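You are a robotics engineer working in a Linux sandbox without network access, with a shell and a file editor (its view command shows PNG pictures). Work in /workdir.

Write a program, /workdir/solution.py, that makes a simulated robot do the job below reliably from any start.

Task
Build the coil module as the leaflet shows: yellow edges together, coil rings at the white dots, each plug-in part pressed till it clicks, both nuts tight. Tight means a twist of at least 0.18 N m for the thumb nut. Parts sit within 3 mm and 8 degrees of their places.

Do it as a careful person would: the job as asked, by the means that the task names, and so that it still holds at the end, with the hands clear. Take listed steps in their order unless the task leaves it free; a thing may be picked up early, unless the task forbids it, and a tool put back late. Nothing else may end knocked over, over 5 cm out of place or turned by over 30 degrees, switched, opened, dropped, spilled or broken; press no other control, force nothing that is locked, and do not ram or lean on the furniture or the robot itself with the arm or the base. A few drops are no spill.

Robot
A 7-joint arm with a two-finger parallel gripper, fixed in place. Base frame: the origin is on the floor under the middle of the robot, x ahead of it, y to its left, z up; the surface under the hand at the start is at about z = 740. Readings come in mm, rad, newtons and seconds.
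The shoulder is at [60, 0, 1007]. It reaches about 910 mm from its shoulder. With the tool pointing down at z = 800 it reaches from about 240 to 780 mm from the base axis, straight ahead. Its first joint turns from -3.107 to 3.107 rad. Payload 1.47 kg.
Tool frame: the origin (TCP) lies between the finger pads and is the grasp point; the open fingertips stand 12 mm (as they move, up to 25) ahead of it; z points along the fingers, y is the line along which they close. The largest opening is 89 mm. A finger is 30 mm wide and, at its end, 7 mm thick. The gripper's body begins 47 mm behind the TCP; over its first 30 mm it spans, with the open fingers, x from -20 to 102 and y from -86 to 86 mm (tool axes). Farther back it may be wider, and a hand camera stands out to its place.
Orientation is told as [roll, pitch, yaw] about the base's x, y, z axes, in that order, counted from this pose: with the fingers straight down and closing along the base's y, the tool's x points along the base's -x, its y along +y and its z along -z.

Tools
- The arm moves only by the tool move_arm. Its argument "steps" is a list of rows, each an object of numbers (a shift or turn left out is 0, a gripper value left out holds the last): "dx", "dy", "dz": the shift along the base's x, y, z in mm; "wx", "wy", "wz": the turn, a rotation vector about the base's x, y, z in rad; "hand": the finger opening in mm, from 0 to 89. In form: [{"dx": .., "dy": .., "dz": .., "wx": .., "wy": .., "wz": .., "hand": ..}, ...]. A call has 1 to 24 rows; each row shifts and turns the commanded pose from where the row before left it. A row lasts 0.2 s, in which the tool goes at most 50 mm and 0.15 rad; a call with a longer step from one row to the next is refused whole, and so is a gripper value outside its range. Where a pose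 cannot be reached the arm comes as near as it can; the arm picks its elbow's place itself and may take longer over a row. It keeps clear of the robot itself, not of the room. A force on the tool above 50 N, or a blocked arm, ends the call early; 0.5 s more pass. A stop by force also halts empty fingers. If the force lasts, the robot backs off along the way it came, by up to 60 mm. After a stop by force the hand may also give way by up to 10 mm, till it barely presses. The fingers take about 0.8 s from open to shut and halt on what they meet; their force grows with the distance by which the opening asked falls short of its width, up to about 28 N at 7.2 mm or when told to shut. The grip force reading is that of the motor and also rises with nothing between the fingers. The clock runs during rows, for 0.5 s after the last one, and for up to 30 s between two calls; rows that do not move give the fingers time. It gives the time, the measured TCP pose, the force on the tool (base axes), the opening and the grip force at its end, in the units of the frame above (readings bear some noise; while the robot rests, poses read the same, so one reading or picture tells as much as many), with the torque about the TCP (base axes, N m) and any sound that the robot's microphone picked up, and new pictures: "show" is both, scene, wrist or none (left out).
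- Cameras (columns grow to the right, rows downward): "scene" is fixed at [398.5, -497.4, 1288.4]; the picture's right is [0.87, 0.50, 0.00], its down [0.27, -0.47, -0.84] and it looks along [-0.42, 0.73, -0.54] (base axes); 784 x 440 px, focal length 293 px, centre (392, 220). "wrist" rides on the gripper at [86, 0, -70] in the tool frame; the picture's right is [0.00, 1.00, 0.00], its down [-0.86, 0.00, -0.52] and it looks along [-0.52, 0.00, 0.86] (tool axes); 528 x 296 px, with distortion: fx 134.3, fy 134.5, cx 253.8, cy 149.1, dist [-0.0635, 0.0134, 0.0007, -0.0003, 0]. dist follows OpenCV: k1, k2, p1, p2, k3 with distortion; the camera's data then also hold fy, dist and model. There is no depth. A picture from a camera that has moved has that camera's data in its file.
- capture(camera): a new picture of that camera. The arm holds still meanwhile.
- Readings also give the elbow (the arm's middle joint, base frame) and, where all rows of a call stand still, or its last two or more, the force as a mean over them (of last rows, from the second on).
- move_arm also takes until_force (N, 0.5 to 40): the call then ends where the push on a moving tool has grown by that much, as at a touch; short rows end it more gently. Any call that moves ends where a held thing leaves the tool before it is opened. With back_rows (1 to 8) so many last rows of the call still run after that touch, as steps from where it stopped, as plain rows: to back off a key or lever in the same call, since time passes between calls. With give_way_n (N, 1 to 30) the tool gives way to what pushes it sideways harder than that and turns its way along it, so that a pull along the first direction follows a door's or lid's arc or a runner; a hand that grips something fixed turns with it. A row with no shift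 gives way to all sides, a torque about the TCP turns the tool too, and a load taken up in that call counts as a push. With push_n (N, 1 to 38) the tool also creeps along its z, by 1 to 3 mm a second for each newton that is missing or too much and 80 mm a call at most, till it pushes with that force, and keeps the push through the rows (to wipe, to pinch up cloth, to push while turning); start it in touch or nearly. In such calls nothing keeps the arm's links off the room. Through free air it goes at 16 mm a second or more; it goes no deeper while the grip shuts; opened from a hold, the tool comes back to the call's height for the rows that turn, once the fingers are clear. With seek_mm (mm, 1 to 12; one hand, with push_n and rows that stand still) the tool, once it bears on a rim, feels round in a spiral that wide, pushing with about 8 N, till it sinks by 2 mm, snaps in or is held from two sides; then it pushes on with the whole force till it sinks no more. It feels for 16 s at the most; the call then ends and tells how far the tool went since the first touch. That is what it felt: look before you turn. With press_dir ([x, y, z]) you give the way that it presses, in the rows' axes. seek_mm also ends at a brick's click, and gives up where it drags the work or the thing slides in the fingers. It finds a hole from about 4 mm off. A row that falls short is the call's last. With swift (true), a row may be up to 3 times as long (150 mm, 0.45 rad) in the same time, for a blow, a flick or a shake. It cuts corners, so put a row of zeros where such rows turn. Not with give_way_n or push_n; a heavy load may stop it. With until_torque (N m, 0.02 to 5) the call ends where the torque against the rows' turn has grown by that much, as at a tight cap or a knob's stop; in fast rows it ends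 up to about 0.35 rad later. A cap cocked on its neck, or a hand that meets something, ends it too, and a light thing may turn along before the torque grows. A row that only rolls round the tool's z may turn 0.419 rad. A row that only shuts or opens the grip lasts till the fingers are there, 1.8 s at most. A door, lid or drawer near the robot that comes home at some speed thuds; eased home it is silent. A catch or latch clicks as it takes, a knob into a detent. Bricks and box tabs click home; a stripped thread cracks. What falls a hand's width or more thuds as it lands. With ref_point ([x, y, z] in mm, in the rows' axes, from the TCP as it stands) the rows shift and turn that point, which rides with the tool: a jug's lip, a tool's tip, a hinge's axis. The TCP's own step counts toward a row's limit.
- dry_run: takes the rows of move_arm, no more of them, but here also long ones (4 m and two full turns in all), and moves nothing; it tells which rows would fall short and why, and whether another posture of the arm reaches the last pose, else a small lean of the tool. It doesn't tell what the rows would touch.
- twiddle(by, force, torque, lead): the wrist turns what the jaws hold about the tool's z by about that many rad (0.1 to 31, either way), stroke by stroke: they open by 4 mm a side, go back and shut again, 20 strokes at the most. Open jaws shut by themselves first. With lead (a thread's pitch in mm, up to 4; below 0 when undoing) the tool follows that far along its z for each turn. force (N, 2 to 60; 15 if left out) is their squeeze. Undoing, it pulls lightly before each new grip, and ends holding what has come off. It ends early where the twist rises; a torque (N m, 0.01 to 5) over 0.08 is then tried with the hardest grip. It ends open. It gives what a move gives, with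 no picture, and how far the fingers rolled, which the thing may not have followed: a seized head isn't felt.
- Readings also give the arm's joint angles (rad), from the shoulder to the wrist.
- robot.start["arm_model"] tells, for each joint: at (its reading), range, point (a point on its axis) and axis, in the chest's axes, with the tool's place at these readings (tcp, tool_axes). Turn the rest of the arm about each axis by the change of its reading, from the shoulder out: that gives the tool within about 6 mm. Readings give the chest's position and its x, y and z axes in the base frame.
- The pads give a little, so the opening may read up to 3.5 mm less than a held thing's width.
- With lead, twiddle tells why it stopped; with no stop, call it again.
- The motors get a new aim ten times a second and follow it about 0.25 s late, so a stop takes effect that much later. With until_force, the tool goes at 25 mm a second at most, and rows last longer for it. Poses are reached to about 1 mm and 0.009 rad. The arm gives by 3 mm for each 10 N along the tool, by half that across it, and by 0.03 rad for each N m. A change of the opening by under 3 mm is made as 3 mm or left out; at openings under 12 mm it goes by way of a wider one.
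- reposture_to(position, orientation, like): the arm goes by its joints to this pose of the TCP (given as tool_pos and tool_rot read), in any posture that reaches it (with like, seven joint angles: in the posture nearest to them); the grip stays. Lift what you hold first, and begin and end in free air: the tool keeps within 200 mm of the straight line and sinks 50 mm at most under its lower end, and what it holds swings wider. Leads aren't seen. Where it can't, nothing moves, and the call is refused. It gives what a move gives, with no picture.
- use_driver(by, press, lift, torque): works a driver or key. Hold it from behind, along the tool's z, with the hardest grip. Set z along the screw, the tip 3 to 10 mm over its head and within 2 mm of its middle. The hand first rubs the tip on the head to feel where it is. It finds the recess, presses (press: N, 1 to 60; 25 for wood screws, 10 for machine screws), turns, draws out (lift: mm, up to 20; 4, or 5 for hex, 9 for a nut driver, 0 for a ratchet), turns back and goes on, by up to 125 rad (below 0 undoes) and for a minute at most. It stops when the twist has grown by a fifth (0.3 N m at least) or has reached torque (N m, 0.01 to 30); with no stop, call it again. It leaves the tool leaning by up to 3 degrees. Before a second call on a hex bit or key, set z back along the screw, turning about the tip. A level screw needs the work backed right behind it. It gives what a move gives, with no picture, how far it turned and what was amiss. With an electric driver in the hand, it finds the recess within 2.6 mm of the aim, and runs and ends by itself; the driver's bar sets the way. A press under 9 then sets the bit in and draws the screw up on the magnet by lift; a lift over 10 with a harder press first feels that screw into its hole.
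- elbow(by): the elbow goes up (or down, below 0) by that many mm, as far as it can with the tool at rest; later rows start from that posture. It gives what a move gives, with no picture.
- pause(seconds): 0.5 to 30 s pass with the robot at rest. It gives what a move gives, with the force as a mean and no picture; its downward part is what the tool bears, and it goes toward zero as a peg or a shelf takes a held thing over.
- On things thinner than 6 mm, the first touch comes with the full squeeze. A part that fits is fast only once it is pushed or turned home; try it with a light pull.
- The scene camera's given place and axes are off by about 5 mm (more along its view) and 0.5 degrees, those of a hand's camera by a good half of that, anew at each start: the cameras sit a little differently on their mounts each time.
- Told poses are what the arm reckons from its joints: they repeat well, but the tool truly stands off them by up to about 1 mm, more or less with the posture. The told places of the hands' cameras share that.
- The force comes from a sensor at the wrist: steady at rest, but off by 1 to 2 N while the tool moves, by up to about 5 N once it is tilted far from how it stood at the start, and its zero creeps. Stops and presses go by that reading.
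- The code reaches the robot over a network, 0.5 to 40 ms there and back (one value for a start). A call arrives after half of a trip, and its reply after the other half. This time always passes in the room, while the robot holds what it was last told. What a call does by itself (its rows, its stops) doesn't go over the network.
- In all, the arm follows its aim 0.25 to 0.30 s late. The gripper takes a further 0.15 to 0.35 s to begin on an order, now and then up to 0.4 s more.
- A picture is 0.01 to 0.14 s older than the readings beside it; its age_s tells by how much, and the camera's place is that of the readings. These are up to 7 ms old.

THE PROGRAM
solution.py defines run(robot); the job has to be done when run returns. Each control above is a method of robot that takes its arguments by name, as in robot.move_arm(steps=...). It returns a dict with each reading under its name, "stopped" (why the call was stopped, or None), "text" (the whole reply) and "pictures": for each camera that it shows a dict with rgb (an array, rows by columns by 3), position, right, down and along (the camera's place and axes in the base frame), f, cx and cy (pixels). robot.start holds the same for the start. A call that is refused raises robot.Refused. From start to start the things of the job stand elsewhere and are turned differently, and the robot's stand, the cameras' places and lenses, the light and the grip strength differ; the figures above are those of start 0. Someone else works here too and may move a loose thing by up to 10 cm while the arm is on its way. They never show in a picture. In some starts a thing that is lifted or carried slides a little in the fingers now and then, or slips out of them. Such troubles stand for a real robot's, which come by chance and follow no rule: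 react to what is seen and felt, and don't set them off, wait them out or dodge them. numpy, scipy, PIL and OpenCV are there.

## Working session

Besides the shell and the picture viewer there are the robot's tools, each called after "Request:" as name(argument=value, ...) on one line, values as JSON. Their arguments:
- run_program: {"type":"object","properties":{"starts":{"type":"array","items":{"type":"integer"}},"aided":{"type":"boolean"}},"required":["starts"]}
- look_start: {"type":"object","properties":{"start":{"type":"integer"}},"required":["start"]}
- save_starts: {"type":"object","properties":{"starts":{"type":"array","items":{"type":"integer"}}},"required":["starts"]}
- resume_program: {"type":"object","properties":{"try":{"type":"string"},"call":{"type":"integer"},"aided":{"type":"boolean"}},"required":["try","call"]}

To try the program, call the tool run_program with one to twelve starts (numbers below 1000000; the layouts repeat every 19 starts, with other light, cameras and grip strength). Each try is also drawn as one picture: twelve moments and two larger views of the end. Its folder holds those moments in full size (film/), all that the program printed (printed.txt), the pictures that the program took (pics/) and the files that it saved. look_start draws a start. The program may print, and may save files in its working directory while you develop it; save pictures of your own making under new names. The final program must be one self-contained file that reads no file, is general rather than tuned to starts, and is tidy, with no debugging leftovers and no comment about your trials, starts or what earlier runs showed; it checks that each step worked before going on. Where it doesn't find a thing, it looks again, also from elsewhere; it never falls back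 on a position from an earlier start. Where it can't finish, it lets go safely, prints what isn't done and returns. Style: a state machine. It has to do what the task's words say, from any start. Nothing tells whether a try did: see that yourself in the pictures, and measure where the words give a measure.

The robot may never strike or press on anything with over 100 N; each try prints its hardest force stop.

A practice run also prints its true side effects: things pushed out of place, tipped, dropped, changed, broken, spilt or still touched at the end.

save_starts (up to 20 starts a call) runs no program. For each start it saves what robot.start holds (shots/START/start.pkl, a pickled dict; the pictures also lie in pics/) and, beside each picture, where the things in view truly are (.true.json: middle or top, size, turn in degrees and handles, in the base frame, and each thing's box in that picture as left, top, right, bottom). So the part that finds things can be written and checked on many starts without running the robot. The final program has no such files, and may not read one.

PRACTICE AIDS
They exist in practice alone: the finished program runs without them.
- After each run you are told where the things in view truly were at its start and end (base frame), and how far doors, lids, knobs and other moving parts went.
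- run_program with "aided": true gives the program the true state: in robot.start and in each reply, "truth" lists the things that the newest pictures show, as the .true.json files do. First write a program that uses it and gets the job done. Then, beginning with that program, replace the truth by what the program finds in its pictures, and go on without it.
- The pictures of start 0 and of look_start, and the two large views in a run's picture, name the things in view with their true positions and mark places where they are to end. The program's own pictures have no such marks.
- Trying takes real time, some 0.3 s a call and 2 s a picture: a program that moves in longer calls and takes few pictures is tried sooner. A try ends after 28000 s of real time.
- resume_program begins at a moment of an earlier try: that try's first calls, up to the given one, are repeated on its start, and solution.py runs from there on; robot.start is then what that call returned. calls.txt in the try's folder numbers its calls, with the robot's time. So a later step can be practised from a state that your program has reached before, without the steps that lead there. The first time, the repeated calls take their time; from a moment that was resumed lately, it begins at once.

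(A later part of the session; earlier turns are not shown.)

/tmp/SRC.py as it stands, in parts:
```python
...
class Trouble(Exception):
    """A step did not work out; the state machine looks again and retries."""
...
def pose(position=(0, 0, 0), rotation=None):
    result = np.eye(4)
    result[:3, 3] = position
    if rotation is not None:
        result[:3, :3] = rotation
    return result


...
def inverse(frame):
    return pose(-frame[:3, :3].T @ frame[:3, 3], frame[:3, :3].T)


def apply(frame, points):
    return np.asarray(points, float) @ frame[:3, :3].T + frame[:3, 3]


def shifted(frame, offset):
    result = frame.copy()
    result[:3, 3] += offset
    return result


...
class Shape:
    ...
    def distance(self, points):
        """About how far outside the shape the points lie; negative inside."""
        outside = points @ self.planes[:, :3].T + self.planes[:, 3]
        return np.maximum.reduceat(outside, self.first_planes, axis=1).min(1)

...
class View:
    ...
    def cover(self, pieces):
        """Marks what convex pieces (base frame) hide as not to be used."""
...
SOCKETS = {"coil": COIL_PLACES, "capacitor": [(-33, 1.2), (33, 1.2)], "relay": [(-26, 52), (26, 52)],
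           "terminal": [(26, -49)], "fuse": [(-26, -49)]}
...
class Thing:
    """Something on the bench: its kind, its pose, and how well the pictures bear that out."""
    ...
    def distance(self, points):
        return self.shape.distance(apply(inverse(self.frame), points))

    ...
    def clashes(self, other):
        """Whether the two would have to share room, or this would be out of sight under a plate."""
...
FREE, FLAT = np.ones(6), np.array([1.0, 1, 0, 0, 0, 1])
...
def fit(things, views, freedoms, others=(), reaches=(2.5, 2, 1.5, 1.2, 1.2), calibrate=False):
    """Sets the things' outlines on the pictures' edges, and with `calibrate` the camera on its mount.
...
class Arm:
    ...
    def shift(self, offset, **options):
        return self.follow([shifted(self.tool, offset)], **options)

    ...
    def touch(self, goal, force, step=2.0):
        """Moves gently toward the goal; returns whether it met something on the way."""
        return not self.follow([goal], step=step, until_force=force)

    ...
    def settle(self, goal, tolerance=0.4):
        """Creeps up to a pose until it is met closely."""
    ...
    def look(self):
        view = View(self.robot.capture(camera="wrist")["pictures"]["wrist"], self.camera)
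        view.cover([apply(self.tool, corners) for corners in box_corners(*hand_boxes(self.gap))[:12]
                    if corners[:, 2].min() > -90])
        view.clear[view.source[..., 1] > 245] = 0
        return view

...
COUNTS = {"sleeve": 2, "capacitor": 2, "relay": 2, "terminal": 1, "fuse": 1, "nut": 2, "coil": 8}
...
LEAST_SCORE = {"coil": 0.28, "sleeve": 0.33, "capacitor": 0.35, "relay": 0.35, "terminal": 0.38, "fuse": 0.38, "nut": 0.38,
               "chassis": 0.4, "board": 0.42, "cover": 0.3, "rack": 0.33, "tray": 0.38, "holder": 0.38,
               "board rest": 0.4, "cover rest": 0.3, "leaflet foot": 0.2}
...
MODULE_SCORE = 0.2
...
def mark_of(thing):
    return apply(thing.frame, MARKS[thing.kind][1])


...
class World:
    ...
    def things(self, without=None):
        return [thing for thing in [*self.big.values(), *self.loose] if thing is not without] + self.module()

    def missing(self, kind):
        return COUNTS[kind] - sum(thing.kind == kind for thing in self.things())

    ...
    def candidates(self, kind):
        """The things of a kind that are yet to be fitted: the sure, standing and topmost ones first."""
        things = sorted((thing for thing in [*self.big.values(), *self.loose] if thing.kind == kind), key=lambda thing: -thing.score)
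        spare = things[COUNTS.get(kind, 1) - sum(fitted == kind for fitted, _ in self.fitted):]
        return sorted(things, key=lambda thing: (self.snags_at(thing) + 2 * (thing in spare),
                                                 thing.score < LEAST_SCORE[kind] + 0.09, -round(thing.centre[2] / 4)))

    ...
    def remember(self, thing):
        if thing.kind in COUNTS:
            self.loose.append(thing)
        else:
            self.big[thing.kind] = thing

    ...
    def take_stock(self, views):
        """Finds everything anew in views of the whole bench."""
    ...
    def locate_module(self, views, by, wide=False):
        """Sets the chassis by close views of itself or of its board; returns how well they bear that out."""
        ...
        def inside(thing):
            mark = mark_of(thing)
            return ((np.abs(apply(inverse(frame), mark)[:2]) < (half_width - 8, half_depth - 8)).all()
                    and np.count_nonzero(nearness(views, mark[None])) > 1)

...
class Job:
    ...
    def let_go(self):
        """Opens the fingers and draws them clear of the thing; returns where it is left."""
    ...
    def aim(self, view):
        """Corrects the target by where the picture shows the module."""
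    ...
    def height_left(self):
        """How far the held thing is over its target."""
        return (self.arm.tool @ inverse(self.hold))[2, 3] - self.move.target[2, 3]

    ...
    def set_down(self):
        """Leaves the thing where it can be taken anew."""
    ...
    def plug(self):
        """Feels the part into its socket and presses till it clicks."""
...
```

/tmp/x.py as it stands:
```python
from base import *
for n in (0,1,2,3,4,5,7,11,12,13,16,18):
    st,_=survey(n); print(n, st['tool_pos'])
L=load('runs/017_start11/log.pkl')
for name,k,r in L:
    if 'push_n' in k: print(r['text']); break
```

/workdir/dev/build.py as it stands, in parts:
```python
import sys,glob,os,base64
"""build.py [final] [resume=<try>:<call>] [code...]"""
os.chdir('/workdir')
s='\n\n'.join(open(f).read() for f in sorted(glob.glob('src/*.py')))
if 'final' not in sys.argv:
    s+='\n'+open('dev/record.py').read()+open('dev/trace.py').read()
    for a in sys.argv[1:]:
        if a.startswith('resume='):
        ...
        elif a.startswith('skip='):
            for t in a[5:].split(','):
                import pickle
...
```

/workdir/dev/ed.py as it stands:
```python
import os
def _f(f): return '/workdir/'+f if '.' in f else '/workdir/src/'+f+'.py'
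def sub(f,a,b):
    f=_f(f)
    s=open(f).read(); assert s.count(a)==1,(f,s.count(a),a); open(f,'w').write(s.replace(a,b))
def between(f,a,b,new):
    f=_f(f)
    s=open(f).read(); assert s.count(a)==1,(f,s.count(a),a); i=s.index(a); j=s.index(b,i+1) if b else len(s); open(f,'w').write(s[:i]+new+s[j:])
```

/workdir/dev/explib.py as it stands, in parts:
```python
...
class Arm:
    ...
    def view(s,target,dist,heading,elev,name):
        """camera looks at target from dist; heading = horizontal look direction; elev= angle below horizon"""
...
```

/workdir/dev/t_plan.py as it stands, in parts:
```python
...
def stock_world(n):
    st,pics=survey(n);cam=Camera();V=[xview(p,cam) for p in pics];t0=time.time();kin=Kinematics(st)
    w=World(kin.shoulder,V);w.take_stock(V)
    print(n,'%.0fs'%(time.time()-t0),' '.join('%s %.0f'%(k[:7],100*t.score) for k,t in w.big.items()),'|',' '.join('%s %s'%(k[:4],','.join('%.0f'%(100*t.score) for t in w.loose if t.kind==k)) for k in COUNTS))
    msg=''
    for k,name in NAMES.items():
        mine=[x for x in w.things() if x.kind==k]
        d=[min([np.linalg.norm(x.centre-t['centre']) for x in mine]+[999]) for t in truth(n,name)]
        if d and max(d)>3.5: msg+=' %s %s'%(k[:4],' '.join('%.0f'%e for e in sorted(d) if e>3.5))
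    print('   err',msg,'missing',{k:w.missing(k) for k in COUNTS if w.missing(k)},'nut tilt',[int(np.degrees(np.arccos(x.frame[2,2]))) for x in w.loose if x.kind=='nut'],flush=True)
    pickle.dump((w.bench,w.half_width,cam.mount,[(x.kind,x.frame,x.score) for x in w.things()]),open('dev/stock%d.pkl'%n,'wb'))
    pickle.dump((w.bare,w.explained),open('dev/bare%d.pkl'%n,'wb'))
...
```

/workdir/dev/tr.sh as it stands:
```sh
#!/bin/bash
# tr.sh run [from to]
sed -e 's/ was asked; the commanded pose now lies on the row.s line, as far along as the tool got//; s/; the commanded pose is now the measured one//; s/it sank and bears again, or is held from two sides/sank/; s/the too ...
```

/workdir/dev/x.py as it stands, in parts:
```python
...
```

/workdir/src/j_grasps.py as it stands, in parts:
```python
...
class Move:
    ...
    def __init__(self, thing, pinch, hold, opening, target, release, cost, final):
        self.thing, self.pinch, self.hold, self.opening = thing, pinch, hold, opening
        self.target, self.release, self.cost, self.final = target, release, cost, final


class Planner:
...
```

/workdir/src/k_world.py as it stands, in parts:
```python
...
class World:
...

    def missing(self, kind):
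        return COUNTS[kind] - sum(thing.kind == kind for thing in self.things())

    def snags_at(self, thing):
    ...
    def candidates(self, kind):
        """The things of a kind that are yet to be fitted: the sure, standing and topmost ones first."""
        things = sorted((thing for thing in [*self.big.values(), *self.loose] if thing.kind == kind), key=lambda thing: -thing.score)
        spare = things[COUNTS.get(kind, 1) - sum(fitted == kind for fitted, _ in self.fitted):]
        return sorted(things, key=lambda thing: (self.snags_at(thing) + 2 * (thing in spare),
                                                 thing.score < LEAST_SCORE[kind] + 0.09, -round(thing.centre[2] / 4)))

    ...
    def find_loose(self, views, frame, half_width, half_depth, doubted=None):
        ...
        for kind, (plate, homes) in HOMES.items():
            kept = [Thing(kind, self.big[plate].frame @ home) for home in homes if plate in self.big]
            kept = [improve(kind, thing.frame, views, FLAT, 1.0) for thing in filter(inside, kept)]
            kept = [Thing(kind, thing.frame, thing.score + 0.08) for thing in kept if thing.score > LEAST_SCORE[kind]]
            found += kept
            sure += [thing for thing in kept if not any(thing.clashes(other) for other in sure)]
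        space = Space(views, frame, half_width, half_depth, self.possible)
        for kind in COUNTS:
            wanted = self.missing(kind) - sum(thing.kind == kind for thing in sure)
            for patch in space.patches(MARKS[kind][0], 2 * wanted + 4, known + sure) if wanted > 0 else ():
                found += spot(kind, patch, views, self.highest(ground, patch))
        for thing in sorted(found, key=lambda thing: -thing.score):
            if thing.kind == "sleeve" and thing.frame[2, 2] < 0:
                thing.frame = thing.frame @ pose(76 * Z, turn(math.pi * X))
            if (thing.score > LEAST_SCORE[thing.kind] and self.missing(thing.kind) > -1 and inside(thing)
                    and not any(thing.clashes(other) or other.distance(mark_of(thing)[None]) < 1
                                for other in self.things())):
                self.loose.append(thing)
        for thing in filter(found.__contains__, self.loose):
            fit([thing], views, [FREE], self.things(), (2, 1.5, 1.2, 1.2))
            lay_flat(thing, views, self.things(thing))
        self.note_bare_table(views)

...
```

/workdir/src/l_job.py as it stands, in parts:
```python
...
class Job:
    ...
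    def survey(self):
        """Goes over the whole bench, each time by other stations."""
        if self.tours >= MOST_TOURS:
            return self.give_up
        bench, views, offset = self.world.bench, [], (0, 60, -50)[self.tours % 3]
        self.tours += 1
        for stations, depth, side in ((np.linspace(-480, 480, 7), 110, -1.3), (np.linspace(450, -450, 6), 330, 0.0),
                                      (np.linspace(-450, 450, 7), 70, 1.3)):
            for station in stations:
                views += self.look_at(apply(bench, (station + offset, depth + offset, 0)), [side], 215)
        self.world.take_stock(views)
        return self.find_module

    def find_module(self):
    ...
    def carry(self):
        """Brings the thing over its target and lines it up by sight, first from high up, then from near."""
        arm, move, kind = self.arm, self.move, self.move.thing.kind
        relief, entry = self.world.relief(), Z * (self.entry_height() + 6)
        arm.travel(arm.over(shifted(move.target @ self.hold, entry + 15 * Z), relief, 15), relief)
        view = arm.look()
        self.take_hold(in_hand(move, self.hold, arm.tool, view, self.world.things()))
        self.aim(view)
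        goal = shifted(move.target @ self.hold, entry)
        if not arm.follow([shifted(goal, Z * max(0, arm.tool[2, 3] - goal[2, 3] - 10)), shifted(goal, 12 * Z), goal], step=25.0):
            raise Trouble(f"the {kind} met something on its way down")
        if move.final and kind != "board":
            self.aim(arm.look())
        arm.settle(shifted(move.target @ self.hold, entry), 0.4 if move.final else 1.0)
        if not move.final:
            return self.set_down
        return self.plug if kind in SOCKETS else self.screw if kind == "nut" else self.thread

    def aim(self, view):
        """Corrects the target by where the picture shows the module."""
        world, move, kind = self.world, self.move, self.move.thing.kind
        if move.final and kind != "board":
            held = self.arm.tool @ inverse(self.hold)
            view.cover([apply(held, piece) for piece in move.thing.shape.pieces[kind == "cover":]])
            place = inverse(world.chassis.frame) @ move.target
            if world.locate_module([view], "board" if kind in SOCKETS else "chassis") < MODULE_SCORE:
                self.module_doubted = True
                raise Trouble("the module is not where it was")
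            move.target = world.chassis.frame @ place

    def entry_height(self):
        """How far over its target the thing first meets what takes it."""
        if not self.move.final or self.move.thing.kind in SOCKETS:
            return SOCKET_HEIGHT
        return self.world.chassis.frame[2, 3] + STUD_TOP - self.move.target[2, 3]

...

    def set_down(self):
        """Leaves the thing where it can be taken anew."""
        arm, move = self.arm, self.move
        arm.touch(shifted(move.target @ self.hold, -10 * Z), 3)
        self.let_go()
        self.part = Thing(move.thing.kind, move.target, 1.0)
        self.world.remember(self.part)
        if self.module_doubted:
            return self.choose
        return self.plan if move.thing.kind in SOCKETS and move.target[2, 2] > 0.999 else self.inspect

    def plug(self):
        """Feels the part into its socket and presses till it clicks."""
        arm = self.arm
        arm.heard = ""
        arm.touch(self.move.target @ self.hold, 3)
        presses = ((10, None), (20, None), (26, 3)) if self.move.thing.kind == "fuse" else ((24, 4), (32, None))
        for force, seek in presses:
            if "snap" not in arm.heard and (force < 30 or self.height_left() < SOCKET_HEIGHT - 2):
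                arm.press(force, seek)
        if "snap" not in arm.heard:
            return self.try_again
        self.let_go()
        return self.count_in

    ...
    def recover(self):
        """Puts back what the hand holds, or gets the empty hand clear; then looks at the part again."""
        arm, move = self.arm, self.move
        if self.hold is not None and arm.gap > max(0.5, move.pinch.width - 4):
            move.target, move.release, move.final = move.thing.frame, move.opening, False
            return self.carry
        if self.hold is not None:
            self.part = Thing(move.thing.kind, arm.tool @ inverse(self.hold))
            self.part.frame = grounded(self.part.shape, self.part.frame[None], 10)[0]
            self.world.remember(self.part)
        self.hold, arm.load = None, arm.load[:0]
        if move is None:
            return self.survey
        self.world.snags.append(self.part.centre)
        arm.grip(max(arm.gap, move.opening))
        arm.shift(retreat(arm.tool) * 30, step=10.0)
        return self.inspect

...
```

```bash
cd /workdir/dev; cat > e.py <<'E'
from ed import *
between('l_job','    def set_down(self):','    def plug(self):','''    def set_down(self):
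        """Leaves the thing where it can be taken anew; feels for the fuse's slot."""
        arm, move = self.arm, self.move
        for aside in (0, 1.5, -1.5, 3, -3) if move.slotted else [0]:
            goal = move.target @ pose(aside * Y) @ self.hold
            if aside:
                arm.shift(3 * Z)
                arm.settle(shifted(goal, Z * self.height_left()))
            arm.touch(shifted(goal, -10 * Z), 3)
            if self.height_left() < 4:
                break
        if move.slotted and self.height_left() > 4:
            arm.shift(15 * Z)
            raise Trouble("the fuse does not go into its slot on the tray")
        self.let_go()
        self.part = Thing(move.thing.kind, move.target, 1.0)
        self.world.remember(self.part)
        if self.module_doubted:
            return self.choose
        return self.plan if move.thing.kind in SOCKETS and move.target[2, 2] > 0.999 else self.inspect

''')
between('l_job','    def aim(self, view):','    def entry_height','''    def aim(self, view):
        """Corrects the target by where the picture shows the module, or the tray."""
        world, move, kind = self.world, self.move, self.move.thing.kind
        held = self.arm.tool @ inverse(self.hold)
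        view.cover([apply(held, piece) for piece in move.thing.shape.pieces[kind == "cover":]])
        base = world.big["tray"] if move.slotted else world.chassis
        place = inverse(base.frame) @ move.target
        if move.slotted:
            fit([base], [view], [FLAT], world.things(base), (2, 1.5, 1.2))
        elif world.locate_module([view], "board" if kind in SOCKETS else "chassis") < MODULE_SCORE:
            self.module_doubted = True
            raise Trouble("the module is not where it was")
        move.target = base.frame @ place

''')
sub('l_job','''        self.aim(view)
        goal''','''        aimed = move.slotted or move.final and kind != "board"
        if aimed:
            self.aim(view)
        goal''')
sub('l_job','''        if move.final and kind != "board":
            self.aim(arm.look())
        arm.settle(shifted(move.target @ self.hold, entry), 0.4 if move.final else 1.0)''','''        if aimed:
            self.aim(arm.look())
        arm.settle(shifted(move.target @ self.hold, entry), 0.4 if move.final or move.slotted else 1.0)''')
sub('j_grasps','''        self.target, self.release, self.cost, self.final = target, release, cost, final
''','''        self.target, self.release, self.cost, self.final = target, release, cost, final
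        self.slotted = thing.kind == "fuse" and not final and target[2, 2] > 0.999
''')
sub('l_job','''            move.target, move.release, move.final = move.thing.frame, move.opening, False
''','''            self.world.snags.append(move.thing.centre)
            move.target, move.release, move.final, move.slotted = move.thing.frame, move.opening, False, False
''')
sub('l_job','''        self.world.take_stock(views)
''','''        self.world.take_stock(views)
        self.world.snags.clear()
''')
sub('k_world','''            wanted = self.missing(kind) - sum(thing.kind == kind for thing in sure)
''','''            believed = sure + [thing for thing in self.loose if thing.score > LEAST_SCORE[thing.kind] + 0.12]
            wanted = max(self.needed(kind) - sum(thing.kind == kind for thing in believed), getattr(doubted, "kind", None) == kind)
''')
sub('k_world','''            if (thing.score > LEAST_SCORE[thing.kind] and self.missing(thing.kind) > -1 and inside(thing)
                    and not any(thing.clashes(other) or other.distance(mark_of(thing)[None]) < 1
                                for other in self.things())):
''','''            better = sum(other.kind == thing.kind and other.score > thing.score for other in self.loose)
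            if (thing.score > LEAST_SCORE[thing.kind] and better <= self.needed(thing.kind) and inside(thing)
                    and not any(thing.clashes(other) or other.distance(mark_of(thing)[None]) < 1
                                for other in self.things())):
''')
sub('k_world','''    def missing(self, kind):
        return COUNTS[kind] - sum(thing.kind == kind for thing in self.things())
''','''    def needed(self, kind):
        return COUNTS.get(kind, 1) - sum(fitted == kind for fitted, _ in self.fitted)
''')
sub('k_world','''things[COUNTS.get(kind, 1) - sum(fitted == kind for fitted, _ in self.fitted):]''','things[self.needed(kind):]')
sub('dev/t_plan.py',"{k:w.missing(k) for k in COUNTS if w.missing(k)}","{k:d for k in COUNTS if (d:=COUNTS[k]-len(w.candidates(k)))}")
E
python e.py; cd ..; grep -n "missing(" src/*; python dev/build.py; export OMP_NUM_THREADS=1; python dev/x.py 2>&1 | sed 's/np.float64//g' | head -4; (python dev/t_moves.py q 12 1 5 4 7 > /tmp/moves.txt 2>&1 &)
```

```text
020_start0
    False 29.0 41.0 41.0 57 30 2.5 [599.26  82.56 750.  ] [ 0.   23.5  35.21] 1s
    True 9.0 21.0 21.0 0 0 0.6 [402.35 406.8  761.  ] [ 4.    0.   35.82] 1s
020_start3
```

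Request:
run_program(starts=[6,8,9,10], aided=true)

```text
start 6: the program ran to its end; ended at 850 s after 445 calls; force stops 0; side effects: cm coil holder is still touched; picture: runs/021_start6/film.png
truly, at the start (base frame, mm): module chassis middle [396.0, 467.0, 796.0], turned -46.0 degrees; circuit board middle [195.0, 794.0, 776.0], turned -174.0 degrees; spacer sleeve middle [235.0, 424.0, 788.0], turned -47.0 degrees; spacer sleeve middle [357.0, 291.0, 788.0], turned -47.0 degrees; guard cover middle [645.0, 256.0, 772.0], turned -44.0 degrees; plug-in coil middle [-70.0, 608.0, 754.0], turned 35.0 degrees; plug-in coil middle [-28.0, 550.0, 747.0], turned 63.0 degrees; plug-in coil middle [73.0, 541.0, 783.0], turned -37.0 degrees; plug-in coil middle [111.0, 460.0, 749.0], turned -151.0 degrees; plug-in coil middle [-20.0, 684.0, 751.0], turned 54.0 degrees; plug-in coil middle [53.0, 617.0, 783.0], turned -37.0 degrees; plug-in coil middle [102.0, 579.0, 783.0], turned -37.0 degrees; plug-in coil middle [161.0, 520.0, 758.0], turned -139.0 degrees; capacitor middle [578.0, 174.0, 749.0], turned -102.0 degrees; capacitor middle [272.0, 243.0, 749.0], turned -10.0 degrees; relay middle [443.0, 74.0, 746.0], turned 13.0 degrees
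truly, at the end (base frame, mm): module chassis middle [396.0, 467.0, 796.0], turned -46.0 degrees; circuit board middle [396.0, 466.0, 776.0], turned -46.0 degrees; spacer sleeve middle [235.0, 424.0, 788.0], turned -47.0 degrees; spacer sleeve middle [357.0, 291.0, 788.0], turned -47.0 degrees; guard cover middle [645.0, 256.0, 772.0], turned -44.0 degrees; plug-in coil middle [-71.0, 608.0, 754.0], turned 35.0 degrees; plug-in coil middle [-28.0, 550.0, 747.0], turned 63.0 degrees; plug-in coil middle [73.0, 541.0, 783.0], turned -37.0 degrees; plug-in coil middle [111.0, 460.0, 749.0], turned -151.0 degrees; plug-in coil middle [-20.0, 684.0, 751.0], turned 54.0 degrees; plug-in coil middle [416.0, 374.0, 795.0], turned -46.0 degrees; plug-in coil middle [306.0, 489.0, 796.0], turned -46.0 degrees; plug-in coil middle [440.0, 398.0, 795.0], turned -46.0 degrees; capacitor middle [578.0, 174.0, 749.0], turned -102.0 degrees; capacitor middle [272.0, 243.0, 749.0], turned -10.0 degrees; relay middle [443.0, 74.0, 746.0], turned 13.0 degrees
try_again: the board does not go in
try_again: the board does not go in
try_again: the board does not go in
pick: the fingers met something over the coil
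pick: the fingers met something over the coil
pick: the fingers met something over the coil
pick: the fingers met something over the coil
pick: the fingers met something over the coil

start 8: the program ran to its end; ended at 503 s after 232 calls; force stops 0; side effects: none; picture: runs/021_start8/film.png
truly, at the start (base frame, mm): module chassis middle [477.0, 456.0, 796.0], turned -45.0 degrees; circuit board middle [235.0, 800.0, 775.0], turned -129.0 degrees; spacer sleeve middle [297.0, 389.0, 788.0], turned -45.0 degrees; spacer sleeve middle [424.0, 262.0, 788.0], turned -45.0 degrees; guard cover middle [772.0, 242.0, 772.0], turned -41.0 degrees; plug-in coil middle [53.0, 529.0, 747.0], turned -13.0 degrees; plug-in coil middle [117.0, 501.0, 753.0], turned -110.0 degrees; plug-in coil middle [174.0, 446.0, 747.0], turned -30.0 degrees; plug-in coil middle [247.0, 467.0, 749.0], turned -107.0 degrees; plug-in coil middle [79.0, 636.0, 783.0], turned -33.0 degrees; plug-in coil middle [131.0, 603.0, 783.0], turned -33.0 degrees; plug-in coil middle [183.0, 569.0, 783.0], turned -33.0 degrees; plug-in coil middle [339.0, 420.0, 751.0], turned -38.0 degrees; capacitor middle [436.0, 325.0, 749.0], turned -86.0 degrees; capacitor middle [247.0, 325.0, 749.0], turned -4.0 degrees; relay middle [574.0, 264.0, 746.0], turned -15.0 degrees
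truly, at the end (base frame, mm): module chassis middle [477.0, 456.0, 796.0], turned -45.0 degrees; circuit board middle [478.0, 456.0, 776.0], turned -45.0 degrees; spacer sleeve middle [297.0, 389.0, 788.0], turned -45.0 degrees; spacer sleeve middle [424.0, 262.0, 788.0], turned -45.0 degrees; guard cover middle [772.0, 242.0, 772.0], turned -41.0 degrees; plug-in coil middle [53.0, 529.0, 747.0], turned -12.0 degrees; plug-in coil middle [117.0, 501.0, 753.0], turned -110.0 degrees; plug-in coil middle [174.0, 446.0, 747.0], turned -30.0 degrees; plug-in coil middle [247.0, 467.0, 749.0], turned -107.0 degrees; plug-in coil middle [499.0, 364.0, 795.0], turned -45.0 degrees; plug-in coil middle [212.0, 618.0, 752.0], turned -83.0 degrees; plug-in coil middle [525.0, 389.0, 795.0], turned -45.0 degrees; plug-in coil middle [339.0, 420.0, 751.0], turned -37.0 degrees; capacitor middle [436.0, 325.0, 749.0], turned -86.0 degrees; capacitor middle [247.0, 325.0, 749.0], turned -4.0 degrees; relay middle [574.0, 264.0, 746.0], turned -15.0 degrees
carry: the way was blocked: stopped in row 6: the held thing left the tool; the commanded pose is now the measured one
the coil is not where it was
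the coil is not where it was
the coil is not where it was
the coil is not where it was
pick: the fingers met something over the coil
pick: the fingers met something over the coil
pick: the fingers met something over the coil
pick: the fingers met something over the coil

start 9: the program ran to its end; ended at 1304 s after 640 calls; force stops 0; side effects: none; picture: runs/021_start9/film.png
truly, at the start (base frame, mm): module chassis middle [482.0, 458.0, 796.0], turned -47.0 degrees; circuit board middle [211.0, 776.0, 776.0], turned -45.0 degrees; spacer sleeve middle [235.0, 468.0, 788.0], turned -45.0 degrees; spacer sleeve middle [361.0, 340.0, 788.0], turned -45.0 degrees; guard cover middle [746.0, 250.0, 772.0], turned 127.0 degrees; plug-in coil middle [-15.0, 733.0, 748.0], turned -82.0 degrees; plug-in coil middle [64.0, 639.0, 783.0], turned -45.0 degrees; plug-in coil middle [105.0, 562.0, 754.0], turned -152.0 degrees; plug-in coil middle [140.0, 486.0, 747.0], turned -5.0 degrees; plug-in coil middle [74.0, 780.0, 747.0], turned 172.0 degrees; plug-in coil middle [98.0, 672.0, 783.0], turned -45.0 degrees; plug-in coil middle [142.0, 628.0, 783.0], turned -45.0 degrees; plug-in coil middle [214.0, 515.0, 747.0], turned 79.0 degrees; capacitor middle [670.0, 122.0, 749.0], turned 115.0 degrees; capacitor middle [469.0, 303.0, 749.0], turned -37.0 degrees; relay middle [517.0, 84.0, 746.0], turned 59.0 degrees
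truly, at the end (base frame, mm): module chassis middle [482.0, 458.0, 796.0], turned -47.0 degrees; circuit board middle [483.0, 458.0, 776.0], turned -47.0 degrees; spacer sleeve middle [235.0, 468.0, 788.0], turned -45.0 degrees; spacer sleeve middle [361.0, 340.0, 788.0], turned -45.0 degrees; guard cover middle [746.0, 250.0, 772.0], turned 127.0 degrees; plug-in coil middle [-15.0, 733.0, 748.0], turned -81.0 degrees; plug-in coil middle [501.0, 366.0, 795.0], turned -47.0 degrees; plug-in coil middle [392.0, 482.0, 795.0], turned -47.0 degrees; plug-in coil middle [441.0, 529.0, 795.0], turned -47.0 degrees; plug-in coil middle [466.0, 552.0, 795.0], turned -47.0 degrees; plug-in coil middle [526.0, 389.0, 795.0], turned -47.0 degrees; plug-in coil middle [551.0, 412.0, 795.0], turned -47.0 degrees; plug-in coil middle [576.0, 435.0, 795.0], turned -47.0 degrees; capacitor middle [670.0, 122.0, 749.0], turned 115.0 degrees; capacitor middle [469.0, 303.0, 749.0], turned -37.0 degrees; relay middle [517.0, 84.0, 746.0], turned 59.0 degrees
pick: the coil is not as it was seen
there is no way to take the coil as it lies
pick: the coil is not between the pads as it should be
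pick: the coil is not between the pads as it should be
carry: the way was blocked: stopped in row 5: the held thing left the tool; the commanded pose is now the measured one
the coil is not where it was
there is no way to take the coil as it lies
there is no way to take the coil as it lies
the coil is not where it was
the coil is not where it was
there is no way to take the coil as it lies
there is no way to take the coil as it lies
there is no way to take the coil as it lies
the coil is not where it was
there is no way to take the coil as it lies

start 10: the program ran to its end; ended at 781 s after 385 calls; force stops 0; side effects: none; picture: runs/021_start10/film.png
truly, at the start (base frame, mm): module chassis middle [398.0, 479.0, 796.0], turned -49.0 degrees; circuit board middle [99.0, 761.0, 776.0], turned -39.0 degrees; spacer sleeve middle [190.0, 426.0, 788.0], turned -37.0 degrees; spacer sleeve middle [334.0, 319.0, 788.0], turned -37.0 degrees; guard cover middle [748.0, 380.0, 771.0], turned 51.0 degrees; plug-in coil middle [-24.0, 638.0, 783.0], turned -45.0 degrees; plug-in coil middle [-37.0, 552.0, 747.0], turned -44.0 degrees; plug-in coil middle [42.0, 500.0, 747.0], turned 28.0 degrees; plug-in coil middle [102.0, 447.0, 750.0], turned -15.0 degrees; plug-in coil middle [10.0, 672.0, 783.0], turned -45.0 degrees; plug-in coil middle [54.0, 628.0, 783.0], turned -45.0 degrees; plug-in coil middle [79.0, 566.0, 783.0], turned 156.0 degrees; plug-in coil middle [142.0, 540.0, 783.0], turned -45.0 degrees; capacitor middle [383.0, 130.0, 749.0], turned 40.0 degrees; capacitor middle [454.0, 69.0, 749.0], turned -108.0 degrees; relay middle [361.0, 206.0, 753.0], turned -26.0 degrees
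truly, at the end (base frame, mm): module chassis middle [398.0, 479.0, 796.0], turned -49.0 degrees; circuit board middle [398.0, 479.0, 776.0], turned -49.0 degrees; spacer sleeve middle [190.0, 426.0, 788.0], turned -37.0 degrees; spacer sleeve middle [334.0, 319.0, 788.0], turned -37.0 degrees; guard cover middle [748.0, 380.0, 771.0], turned 51.0 degrees; plug-in coil middle [307.0, 507.0, 795.0], turned -49.0 degrees; plug-in coil middle [42.0, 500.0, 747.0], turned 28.0 degrees; plug-in coil middle [102.0, 447.0, 750.0], turned -14.0 degrees; plug-in coil middle [79.0, 566.0, 783.0], turned 154.0 degrees; plug-in coil middle [490.0, 452.0, 795.0], turned -50.0 degrees; capacitor middle [383.0, 130.0, 749.0], turned 40.0 degrees; relay middle [361.0, 206.0, 753.0], turned -26.0 degrees; thumb nut middle [321.0, 240.0, 748.0], turned -19.0 degrees; coil holder middle [60.0, 590.0, 749.0], turned -46.0 degrees; board rest middle [166.0, 764.0, 749.0], turned -33.0 degrees; peg holder middle [262.0, 373.0, 754.0], turned -37.0 degrees
pick: the fingers met something over the coil
the coil is not where it was
the coil is not where it was
the coil is not where it was
the coil is not where it was
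the coil is not where it was
the coil is not where it was
pick: the fingers met something over the coil
the coil is not where it was
the coil is not where it was
the coil is not where it was
the coil is not where it was
pick: the fingers met something over the coil
pick: the fingers met something over the coil
```

```bash
cd /workdir; cat /tmp/moves.txt; W=170 dev/tr.sh 021_start6 | grep -v "module by\|seating" | head -120
```

```text
12 36 moves 83s scoi w7 o15/19 9>75 c4.3 | scoi w7 o19/19 18>83 c4.1 | srel w34 o46/46 22>45 c5.0 | Fter w31 o43/36 57>7 c4.6 | sfus w29 o41/41 24>0 c3.7
1 30 moves 310s scoi w7 o19/19 11>83 c5.6 | Fcoi w7 o19/19 60>15 c3.9 | scoi w7 o19/19 13>75 c4.4 | scoi w7 o19/19 8>75 c3.9 | scap w18 o26/30 23>68 c4.4 | 
   !!STUCK fuse [([452.0, 548.0, 21.0], 74)]
 | snut w26 o34/38 57>23 c4.3 | 
   !!STUCK nut [([450.0, 160.0, 8.0], 0)]

5 33 moves 100s scoi w7 o15/19 53>22 c4.4 | scoi w7 o12/19 3>75 c3.9 | Fcoi w7 o19/19 58>15 c4.3
4 32 moves 76s Fcoi w7 o19/19 59>15 c4.0 | scoi w7 o19/19 15>15 c3.6 | scoi w7 o15/19 20>23 c4.1
7 32 moves 176s scoi w7 o19/19 60>38 c4.2 | scoi w7 o15/19 2>83 c4.0 | scoi w7 o19/19 51>38 c4.3 | 
   !!STUCK capacitor [([194.0, 226.0, 8.0], 88)]
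 | 
   !!STUCK relay [([408.0, 58.0, 17.0], 0)]
 | sfus w29 o37/41 59>30 c5.0 | 
   !!STUCK nut [([6.0, 58.0, 8.0], 0)]

[0 t=0 r=0] survey
    leaf 45 chas 60 rack 39 hold 39 boar 56 cove 46 cove 45 nut 71 nut 66 rela 61 term 60 capa 60 slee 58 fuse 58 slee 56 capa 53 coil 49 coil 48 coil 48 coil 46 coil 42 
[44 t=58 r=242] find_module
[50 t=103 r=273] inspect
    board 0.65 at [195.2 793.3 775.9] tilt 1 TO [-0.2  0.7  0.1]
    FIT board w20 o32/32 lean 24>22 c2.3 hold [ 0.   4.4 31.6]
      67 {'uf': 6} F[ 0.8  0.8 -0.2] gap 31.9   
      68 0.0 F[0.  0.5 0. ] gap 19.9   
      in_hand [-0.5  0.  -0.9] [-0.   0.1 -0. ] TO(tool) [-0.3 -0.1  1.8] tilt 1/0
[77 t=157 r=315] thread
      78 {'uf': 5} F[ 0.3  0.4 -1.9] gap 19.9 left 81.5 off [-0.3 -0.7]  #7: touch 
      79 {'uf': 5} F[ 0.   0.7 -2.1] gap 19.9 left 81.6 off [-0.3 -0.7]  #2: touch 
      80 {'push_n': 10} F[-2.  -2.7  9. ] gap 19.9 left 81.5 off [ 0.1 -0.4]   
      81 {'uf': 5} F[-0.4  0.  -0.2] gap 19.9 left 81.5 off [ 0.  -0.4]  #3: touch 
      82 {'push_n': 10} F[-0.6 -2.4  8.1] gap 19.9 left 81.5 off [ 0.1 -0.3]   
      83 {'uf': 5} F[-0.1  0.   0.7] gap 19.9 left 81.5 off [ 0.  -0.3]  #2: touch 
      84 {'push_n': 10} F[-0.2 -1.8  8.6] gap 19.9 left 81.5 off [ 0.1 -0.2]   
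      85 {'uf': 5} F[ 0.1 -0.4  0.5] gap 19.9 left 81.5 off [ 0.  -0.4]  #3: touch 
      86 {'push_n': 10} F[-1.6 -2.3  8.9] gap 19.9 left 81.5 off [ 0.1 -0.3]   
      87 {'uf': 5} F[-0.5  0.2  1. ] gap 19.9 left 81.5 off [ 0.1 -0.3]  #3: touch 
      88 {'push_n': 10} F[ 0.  -2.2  8.4] gap 19.9 left 81.5 off [ 0.1 -0.2]   
[88 t=170 r=329] try_again
!! try_again: the board does not go in
[89 t=172 r=330] recover
      in_hand [ 0.1 -0.   0.1] [ 0.  -0.4  0. ] TO(tool) [-0.4  0.7  1.2] tilt 1/2
[94 t=182 r=341] set_down
      95 {'uf': 3} F[ 0.4  0.1 -0.9] gap 19.9 left 1.1 off [-0.   0.9]  #10: touch 
      96 32.0 F[0.2 0.3 0. ] gap 31.7 left 1.2 off [0.  0.9]   
[97 t=188 r=344] find_module
[103 t=202 r=356] inspect
    board 0.64 at [195.2 793.7 775.8] tilt 1 TO [-0.2  1.3  0.2]
    FIT board w20 o32/32 lean 24>22 c2.9 hold [ 0.   6.  40.7]
      118 {'uf': 6} F[ 0.1  0.2 -0.3] gap 31.7   
      119 0.0 F[0.5 0.1 0.2] gap 19.9   
      in_hand [0.2 0.  0. ] [0.  1.2 0. ] TO(tool) [-0.7  0.3  1.3] tilt 1/1
[128 t=249 r=397] thread
      129 {'uf': 5} F[ 0.6 -0.7 -2.3] gap 19.9 left 81.9 off [ 0.4 -0.3]  #7: touch 
      130 {'uf': 5} F[ 0.6 -0.6 -2.3] gap 19.9 left 81.9 off [0.8 0.1]  #3: touch 
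      131 {'push_n': 10} F[ 0.4 -3.9  8.7] gap 19.9 left 81.9 off [0.7 0. ]   
      132 {'uf': 5} F[ 0.4 -0.4 -0.3] gap 19.9 left 81.9 off [ 0.6 -0.1]  #2: touch 
      133 {'push_n': 10} F[ 0.7 -3.8  7.9] gap 19.9 left 81.9 off [ 0.6 -0.1]   
      134 {'uf': 5} F[1.  0.  0.3] gap 19.9 left 81.9 off [ 0.6 -0.1]  #2: touch 
      135 {'push_n': 10} F[ 0.8 -3.5  8.2] gap 19.9 left 81.9 off [0.6 0. ]   
      136 {'uf': 5} F[1.  0.4 0. ] gap 19.9 left 81.9 off [ 0.6 -0.1]  #3: touch 
      137 {'push_n': 10} F[ 0.9 -1.5  8. ] gap 19.9 left 81.9 off [ 0.7 -0. ]   
      138 {'uf': 5} F[0.8 0.1 0.5] gap 19.9 left 81.9 off [0.7 0. ]  #2: touch 
      139 {'push_n': 10} F[ 0.9 -3.1  8.4] gap 19.9 left 81.8 off [0.7 0. ]   
[139 t=262 r=411] try_again
!! try_again: the board does not go in
[140 t=263 r=412] recover
      in_hand [ 0.1  0.  -0. ] [-0.  0.  0.] TO(tool) [-1.1  0.5  1.4] tilt 1/2
[145 t=276 r=426] set_down
      146 {'uf': 3} F[ 0.4  0.2 -0.9] gap 19.9 left 1.3 off [-0.2 -1.1]  #10: touch 
      147 32.0 F[0.1 0.1 0.3] gap 31.7 left 1.2 off [-0.2 -0. ]   
[148 t=281 r=430] find_module
[154 t=296 r=441] inspect
    board 0.65 at [194.7 794.3 776. ] tilt 1 TO [ 0.3  0.7 -0. ]
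    FIT board w20 o32/32 lean 24>22 c3.0 hold [ 0.   6.  40.7]
      167 {'uf': 6} F[ 0.2 -0.2 -0.1] gap 31.7   
      168 0.0 F[ 0.  -0.2  0.1] gap 19.9   
      in_hand [-0.3  0.  -2.1] [0.  1.2 0. ] TO(tool) [-1.3  0.1  1.7] tilt 2/2
[177 t=338 r=477] thread
      178 {'uf': 5} F[ 0.9  0.  -2.2] gap 19.9 left 82.1 off [ 0.5 -0. ]  #7: touch 
      179 {'uf': 5} F[ 1.   0.7 -2.6] gap 19.9 left 82.1 off [ 0.5 -0.1]  #3: touch 
      180 {'push_n': 10} F[ 0.4 -1.8  8.6] gap 19.9 left 82.1 off [ 0.5 -0.2]   
      181 {'uf': 5} F[ 0.6  0.6 -0.2] gap 19.9 left 82.1 off [ 0.5 -0.1]  #3: touch 
      182 {'push_n': 10} F[ 0.3 -1.2  8.1] gap 19.9 left 82.1 off [ 0.5 -0.2]   
      183 {'uf': 5} F[0.5 0.3 0.4] gap 19.9 left 82.1 off [ 0.5 -0.1]  #3: touch 
      184 {'push_n': 10} F[ 0.5 -1.5  8.6] gap 19.9 left 82.0 off [ 0.5 -0.2]   
      185 {'uf': 5} F[0.5 0.2 0.5] gap 19.9 left 82.0 off [ 0.5 -0.1]  #3: touch 
      186 {'push_n': 10} F[ 0.2 -0.9  8.2] gap 19.9 left 82.0 off [ 0.5 -0.2]   
      187 {'uf': 5} F[0.3 0.4 0.4] gap 19.9 left 82.0 off [ 0.5 -0.1]  #3: touch 
      188 {'push_n': 10} F[ 0.6 -1.   8.2] gap 19.9 left 82.0 off [ 0.4 -0.2]   
[188 t=351 r=491] try_again
!! try_again: the board does not go in
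[189 t=352 r=492] recover
      in_hand [ 1.8 -0.   6.5] [ 0.  -2.6  0. ] TO(tool) [-1.4  0.5  2.5] tilt 4/4
[196 t=364 r=505] set_down
      197 {'uf': 3} F[ 0.3 -0.2 -1. ] gap 19.9 left 1.8 off [-0.3 -0.8]  #9: touch 
      198 32.0 F[0.2 0.  0.7] gap 31.7 left 0.8 off [0.6 0.4]   
[199 t=370 r=509] find_module
[205 t=384 r=521] inspect
    board 0.65 at [193.7 796.3 776.1] tilt 1 TO [ 0.3  0.7 -0.1]
    FIT board w20 o32/32 lean 24>22 c3.1 hold [ 0.   6.  40.7]
      216 {'uf': 6} F[ 0.3  0.3 -0.2] gap 31.7   
      217 0.0 F[0.4 0.4 0. ] gap 19.9   
      in_hand [-0.2 -0.  -1. ] [0.  0.9 0. ] TO(tool) [-1.   0.2  1.8] tilt 1/1
[226 t=425 r=556] thread
      227 {'uf': 5} F[ 0.4  0.3 -2.6] gap 19.9 left 94.7 off [-0.   0.1]  #4: touch 
      228 {'push_n': 8, 'seek_mm': 4} F[ 0.6  0.4 -2.3] gap 19.9 left 14.5 off [ 2.  -0.4]   went [-0.2, 0.1, -67.3]
      229 {'uf': 5} F[ 0.7  0.  -2.4] gap 19.9 left 0.9 off [1.1 0.2]  #6: touch 
      230 32.0 F[-0.2  0.4  0.2] gap 31.7 left 0.9 off [-0.2  0.3]   
[232 t=441 r=573] inspect
    coil 0.38 at [ 53.3 617.  783.9] tilt 2 TO [-0.3  0.  -0.9]
    FIT coil w2 o12/14 lean 2>0 c0.8 hold [-9.5  0.  39.9]
      246 {'uf': 6} F[0.1 0.7 0.3] gap 11.5   
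      247 0.0 F[-0.8 -0.6  0.5] gap 2.4   
      in_hand [-0.   0.  -0.4] [ 0.  -0.1 -0. ] TO(tool) [-0.5 -0.   0.6] tilt 0/0
[256 t=483 r=616] plug
      257 {'uf': 3} F[0.4 1.  1.1] gap 2.4 left 7.1 off [0.8 0.4]  #7: touch 
      258 {'push_n': 24, 'seek_mm': 4} F[0.2 0.2 1.6] gap 2.4 left -0.1 off [0.7 0.2] snap #3: sank went [0.4, 0.3, -6.5]
      259 14.0 F[0.1 0.3 0.2] gap 13.9 left -1.3 off [0.7 0.4]   
[260 t=491 r=627] inspect
    coil 0.52 at [160.4 519.9 758. ] tilt 82 TO [0.6 0.1 0. ]
    stop coil w7 o19/19 lean 5>83 c4.9 hold [19.  25.  51.8]
      275 {'uf': 6} F[-0.3 -0.9  2.5] gap 19.2   
      276 0.0 F[-0.6  0.4  0.8] gap 6.5   
      in_hand [-3.1  0.  -0.1] [ 0.  -1.2 -0. ] TO(tool) [ 3.6 -0.  -1.6] tilt 1/1
[283 t=541 r=675] set_down
      284 {'uf': 3} F[-0.3  0.7  1.2] gap 6.5 left -3.2 off [0.4 0.7]  #11: touch 
      285 19.0 F[-0.3  0.5  0.4] gap 18.7 left -3.5 off [-0.2  0.6]   
    FIT coil w2 o14/14 lean 0>0 c0.3 hold [-9.5  0.  39.9]
      297 {'uf': 6} F[0.  0.5 0.2] gap 13.9   
      298 0.0 F[0.1 0.8 0.1] gap 2.4   
      in_hand [0.1 0.  4.9] [-0.   0.3 -0. ] TO(tool) [ 0.5 -0.6 -4.7] tilt 0/0
[310 t=581 r=712] plug
      311 {'uf': 3} F[1.2 1.4 0.2] gap 2.4 left 3.0 off [1.1 0.1]  #8: touch 
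      312 {'push_n': 24, 'seek_mm': 4} F[0.  0.5 1.4] gap 2.4 left -5.3 off [1.2 0.1] snap #3: sank went [0.2, -0.2, -7.5]
      313 14.0 F[-0.4  0.5  0.1] gap 13.9 left -6.2 off [1.2 0.2]   
[314 t=594 r=731] inspect
```

```bash
cd /workdir; W=150 dev/tr.sh 021_start6 | grep -v "module by\|seating" | sed -n '121,$p'; for s in 8; do echo == $s; W=150 dev/tr.sh 021_start$s | grep -v "module by\|seating"; done
```

```text
    coil 0.40 at [102.4 579.4 784.2] tilt 3 TO [-0.4  0.6 -1.2]
    FIT coil w7 o19/19 lean 3>0 c0.8 hold [19.   0.  65.2]
      326 {'uf': 6} F[0.1 0.3 0.2] gap 18.7   
      327 0.0 F[0.1 0.2 0.3] gap 6.7   
      in_hand [-0.7 -0.   0. ] [ 0.  -1.6 -0. ] TO(tool) [ 0.3 -0.3 -0. ] tilt 3/2
[336 t=631 r=767] plug
      337 {'uf': 3} F[0.2 0.7 1.2] gap 6.5 left 7.8 off [0.1 0.7]  #7: touch 
      338 {'push_n': 24, 'seek_mm': 4} F[0.5 0.4 1.3] gap 6.7 left 0.8 off [ 2.7 -0.8] snap #3: sank went [3.9, -3.4, -7.5]
      339 19.0 F[-0.1  0.4  0.2] gap 18.7 left -0.3 off [ 2.3 -0.9]   
[340 t=650 r=796] inspect
    coil 0.58 at [-70.4 608.1 753.6] tilt 75 TO [-0.6 -0.1  0.4]
    stop coil w7 o19/19 lean 45>30 c3.4 hold [19.  12.3 61.8]
      358 {'uf': 6} F[-0.5 -0.1  2.5] gap 18.7  #7: touch 
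!! pick: the fingers met something over the coil
[358 t=688 r=826] recover
      359 19.0 F[-1.1  0.7  3.1] gap 18.7   
[360 t=690 r=828] inspect
    coil 0.59 at [-70.4 608.1 753.1] tilt 76 TO [-0.6 -0.1  0.9]
    stop coil w7 o19/19 lean 46>30 c3.3 hold [19.  13.1 63.1]
      379 {'uf': 6} F[-0.7  0.1  2.3] gap 18.7  #7: touch 
!! pick: the fingers met something over the coil
[379 t=727 r=859] recover
      380 19.0 F[-1.   0.6  2.8] gap 18.7   
[381 t=729 r=861] inspect
    coil 0.60 at [-70.4 608.  754.4] tilt 75 TO [-0.6  0.  -0.4]
    stop coil w7 o19/19 lean 45>30 c3.3 hold [19.  10.6 62.8]
      403 {'uf': 6} F[-0.9  0.8  2.4] gap 18.7  #7: touch 
!! pick: the fingers met something over the coil
[403 t=769 r=897] recover
      404 19.0 F[-1.1  1.4  2.5] gap 18.7   
[405 t=771 r=899] inspect
    coil 0.60 at [-70.3 608.1 753.5] tilt 75 TO [-0.7 -0.1  0.5]
    stop coil w7 o19/19 lean 45>30 c3.4 hold [19.  13.3 59.5]
      424 {'uf': 6} F[-1.1  0.4  1.7] gap 18.7  #7: touch 
!! pick: the fingers met something over the coil
[424 t=809 r=939] recover
      425 19.0 F[-0.7  0.5  1.6] gap 18.7   
[426 t=811 r=942] inspect
    coil 0.59 at [-70.3 608.2 753.6] tilt 75 TO [-0.7 -0.2  0.4]
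    stop coil w7 o19/19 lean 45>30 c3.3 hold [19.  12.3 61.8]
      445 {'uf': 6} F[-0.4 -0.5  3.6] gap 18.7  #7: touch 
!! pick: the fingers met something over the coil
HALT
END ['board', 'coil', 'coil', 'coil']
== 8
[0 t=0 r=0] survey
    leaf 46 chas 63 rack 51 tray 55 hold 52 boar 53 cove 45 cove 44 nut 73 nut 67 rela 67 slee 64 capa 63 fuse 62 slee 62 term 61 rela 58 capa 55 fuse
[45 t=60 r=230] find_module
[51 t=105 r=257] inspect
    board 0.67 at [236.1 798.6 775.7] tilt 11 TO [-1.1  1.4 -0.7]
    FIT board w38 o50/50 lean 29>30 c1.9 hold [ 6.   0.  31.5]
      64 {'uf': 6} F[-0.1  0.2  0.3] gap 49.9   
      65 0.0 F[0.1 0.6 2.3] gap 36.1   
      in_hand [-0.7  0.   0.7] [-0.  -0.3  0. ] TO(tool) [1.3 0.8 0.4] tilt 1/1
[70 t=145 r=293] thread
      71 {'uf': 5} F[ 0.6  0.3 -1.6] gap 36.1 left 80.8 off [ 0.1 -0.5]  #8: touch 
      72 {'uf': 5} F[ 0.6 -0.3 -1.1] gap 36.1 left 0.1 off [ 0.3 -0.2]  #22: touch 
      73 50.0 F[0.2 0.2 0.2] gap 49.5 left 0.2 off [ 0.3 -0.2]   
[75 t=155 r=304] inspect
    coil 0.46 at [ 80.1 635.8 785.6] tilt 1 TO [-1.1  0.2 -2.6]
    FIT coil w2 o14/14 lean 1>0 c0.3 hold [-9.5  0.  39.9]
      89 {'uf': 6} F[-0.1 -0.1  0.5] gap 13.6   
      90 0.0 F[-0.1 -0.1  0.7] gap 2.4   
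      in_hand [ 0.  -0.  -0.4] [ 0.  0. -0.] TO(tool) [0.  1.2 2.4] tilt 0/0
[100 t=203 r=350] plug
      101 {'uf': 3} F[ 0.  -0.2  1.2] gap 2.4 left 10.1 off [0.1 0.7]  #5: touch 
      102 {'push_n': 24, 'seek_mm': 4} F[ 0.5 -0.1  0.9] gap 2.4 left 2.1 off [-0.1  0.3] snap #3: sank went [-0.4, -0.4, -7.4]
      103 14.0 F[-0.1 -0.4  0.4] gap 14.1 left 1.1 off [-0.   0.2]   
[104 t=213 r=364] inspect
    coil 0.46 at [184.3 568.6 785.3] tilt 1 TO [-1.3  0.4 -2.3]
    FIT coil w2 o14/14 lean 1>0 c0.3 hold [-9.5  0.  39.9]
      117 {'uf': 6} F[ 0.3 -0.3  0.4] gap 14.1   
      118 0.0 F[-0.9 -1.3  0.3] gap 2.4   
      in_hand [0.1 0.  6.2] [ 0.   0.3 -0. ] TO(tool) [ 0.1  1.2 -5.2] tilt 1/0
[127 t=260 r=412] plug
      128 {'uf': 3} F[ 0.4 -0.2  0.9] gap 2.4 left 2.2 off [0.2 0.5]  #7: touch 
      129 {'push_n': 24, 'seek_mm': 4} F[-0.7 -1.1  1.6] gap 2.4 left -5.4 off [-0.5  1.9] snap #3: sank went [1.5, 2.3, -7.2]
      130 14.0 F[ 0.  -0.4  0.2] gap 14.1 left -6.2 off [-0.1  2.6]   
[131 t=276 r=439] inspect
    coil 0.45 at [132.2 601.5 785.2] tilt 1 TO [-0.2  1.5 -2.2]
    FIT coil w2 o14/14 lean 1>0 c0.3 hold [-9.5  0.  39.9]
      143 {'uf': 6} F[ 0.1 -0.2  0.2] gap 14.1   
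      144 0.0 F[0.4 0.3 0.3] gap 2.4   
      146  F[-0.2 -0.2  0.1] gap 0.0  #6: the held thing left the tool 
!! carry: the way was blocked: stopped in row 6: the held thing left the tool
[146 t=314 r=469] recover
      147 14.0 F[ 0.  -0.2  0. ] gap 14.1   
[148 t=316 r=470] inspect
!! the coil is not where it was
    coil 0.00 at [249.1 586.9 783.5] tilt 1 TO [-37.1  31.1 -31.5]
[154 t=328 r=484] inspect
!! the coil is not where it was
    coil 0.45 at [215.8 484.1 756.9] tilt 79 TO [ 31.2 -17.1  -7.9]
[160 t=344 r=500] inspect
!! the coil is not where it was
    coil 0.43 at [252.1 601.1 773.7] tilt 109 TO [-40.1  16.9 -21.7]
[169 t=363 r=516] inspect
!! the coil is not where it was
    coil 0.45 at [216.5 485.3 759. ] tilt 80 TO [ 30.5 -18.3 -10. ]
[175 t=379 r=532] inspect
    coil 0.47 at [212.7 616.5 752.9] tilt 87 TO [-0.7  1.5 -0.9]
    stop coil w7 o15/19 lean 16>75 c3.2 hold [ 19.  -15.2  56.6]
      186 {'uf': 6} F[ 0.4 -1.4  1.1] gap 13.6  #7: touch 
!! pick: the fingers met something over the coil
[186 t=406 r=556] recover
      187 15.0 F[ 0.3 -0.6  0.5] gap 14.1   
[188 t=408 r=557] inspect
    coil 0.48 at [212.8 616.7 753.2] tilt 87 TO [-0.8  1.3 -1.2]
    stop coil w7 o15/19 lean 16>75 c3.2 hold [ 19.  -15.2  56.6]
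      201 {'uf': 6} F[ 0.1 -1.8  1.8] gap 13.6  #8: touch 
!! pick: the fingers met something over the coil
[201 t=438 r=581] recover
      202 15.0 F[ 0.2 -0.9  2.3] gap 13.6   
[203 t=440 r=582] inspect
    coil 0.49 at [212.9 616.7 752.7] tilt 87 TO [-0.9  1.3 -0.7]
    stop coil w7 o15/19 lean 16>75 c3.2 hold [ 19.  -15.2  56.6]
      215 {'uf': 6} F[-0.1 -1.3  1.9] gap 13.6  #7: touch 
!! pick: the fingers met something over the coil
[215 t=469 r=608] recover
      216 15.0 F[ 0.2 -1.2  1.1] gap 13.6   
[217 t=471 r=610] inspect
    coil 0.49 at [212.6 617.  753.3] tilt 86 TO [-0.6  1.  -1.3]
    stop coil w7 o15/19 lean 14>75 c3.1 hold [ 19.  -13.7  56.2]
      230 {'uf': 6} F[ 0.  -1.4  0.9] gap 13.6  #7: touch 
!! pick: the fingers met something over the coil
[230 t=501 r=642] recover
      231 15.0 F[ 0.3 -0.8  0.4] gap 13.6   
HALT
END ['board', 'coil', 'coil']
```

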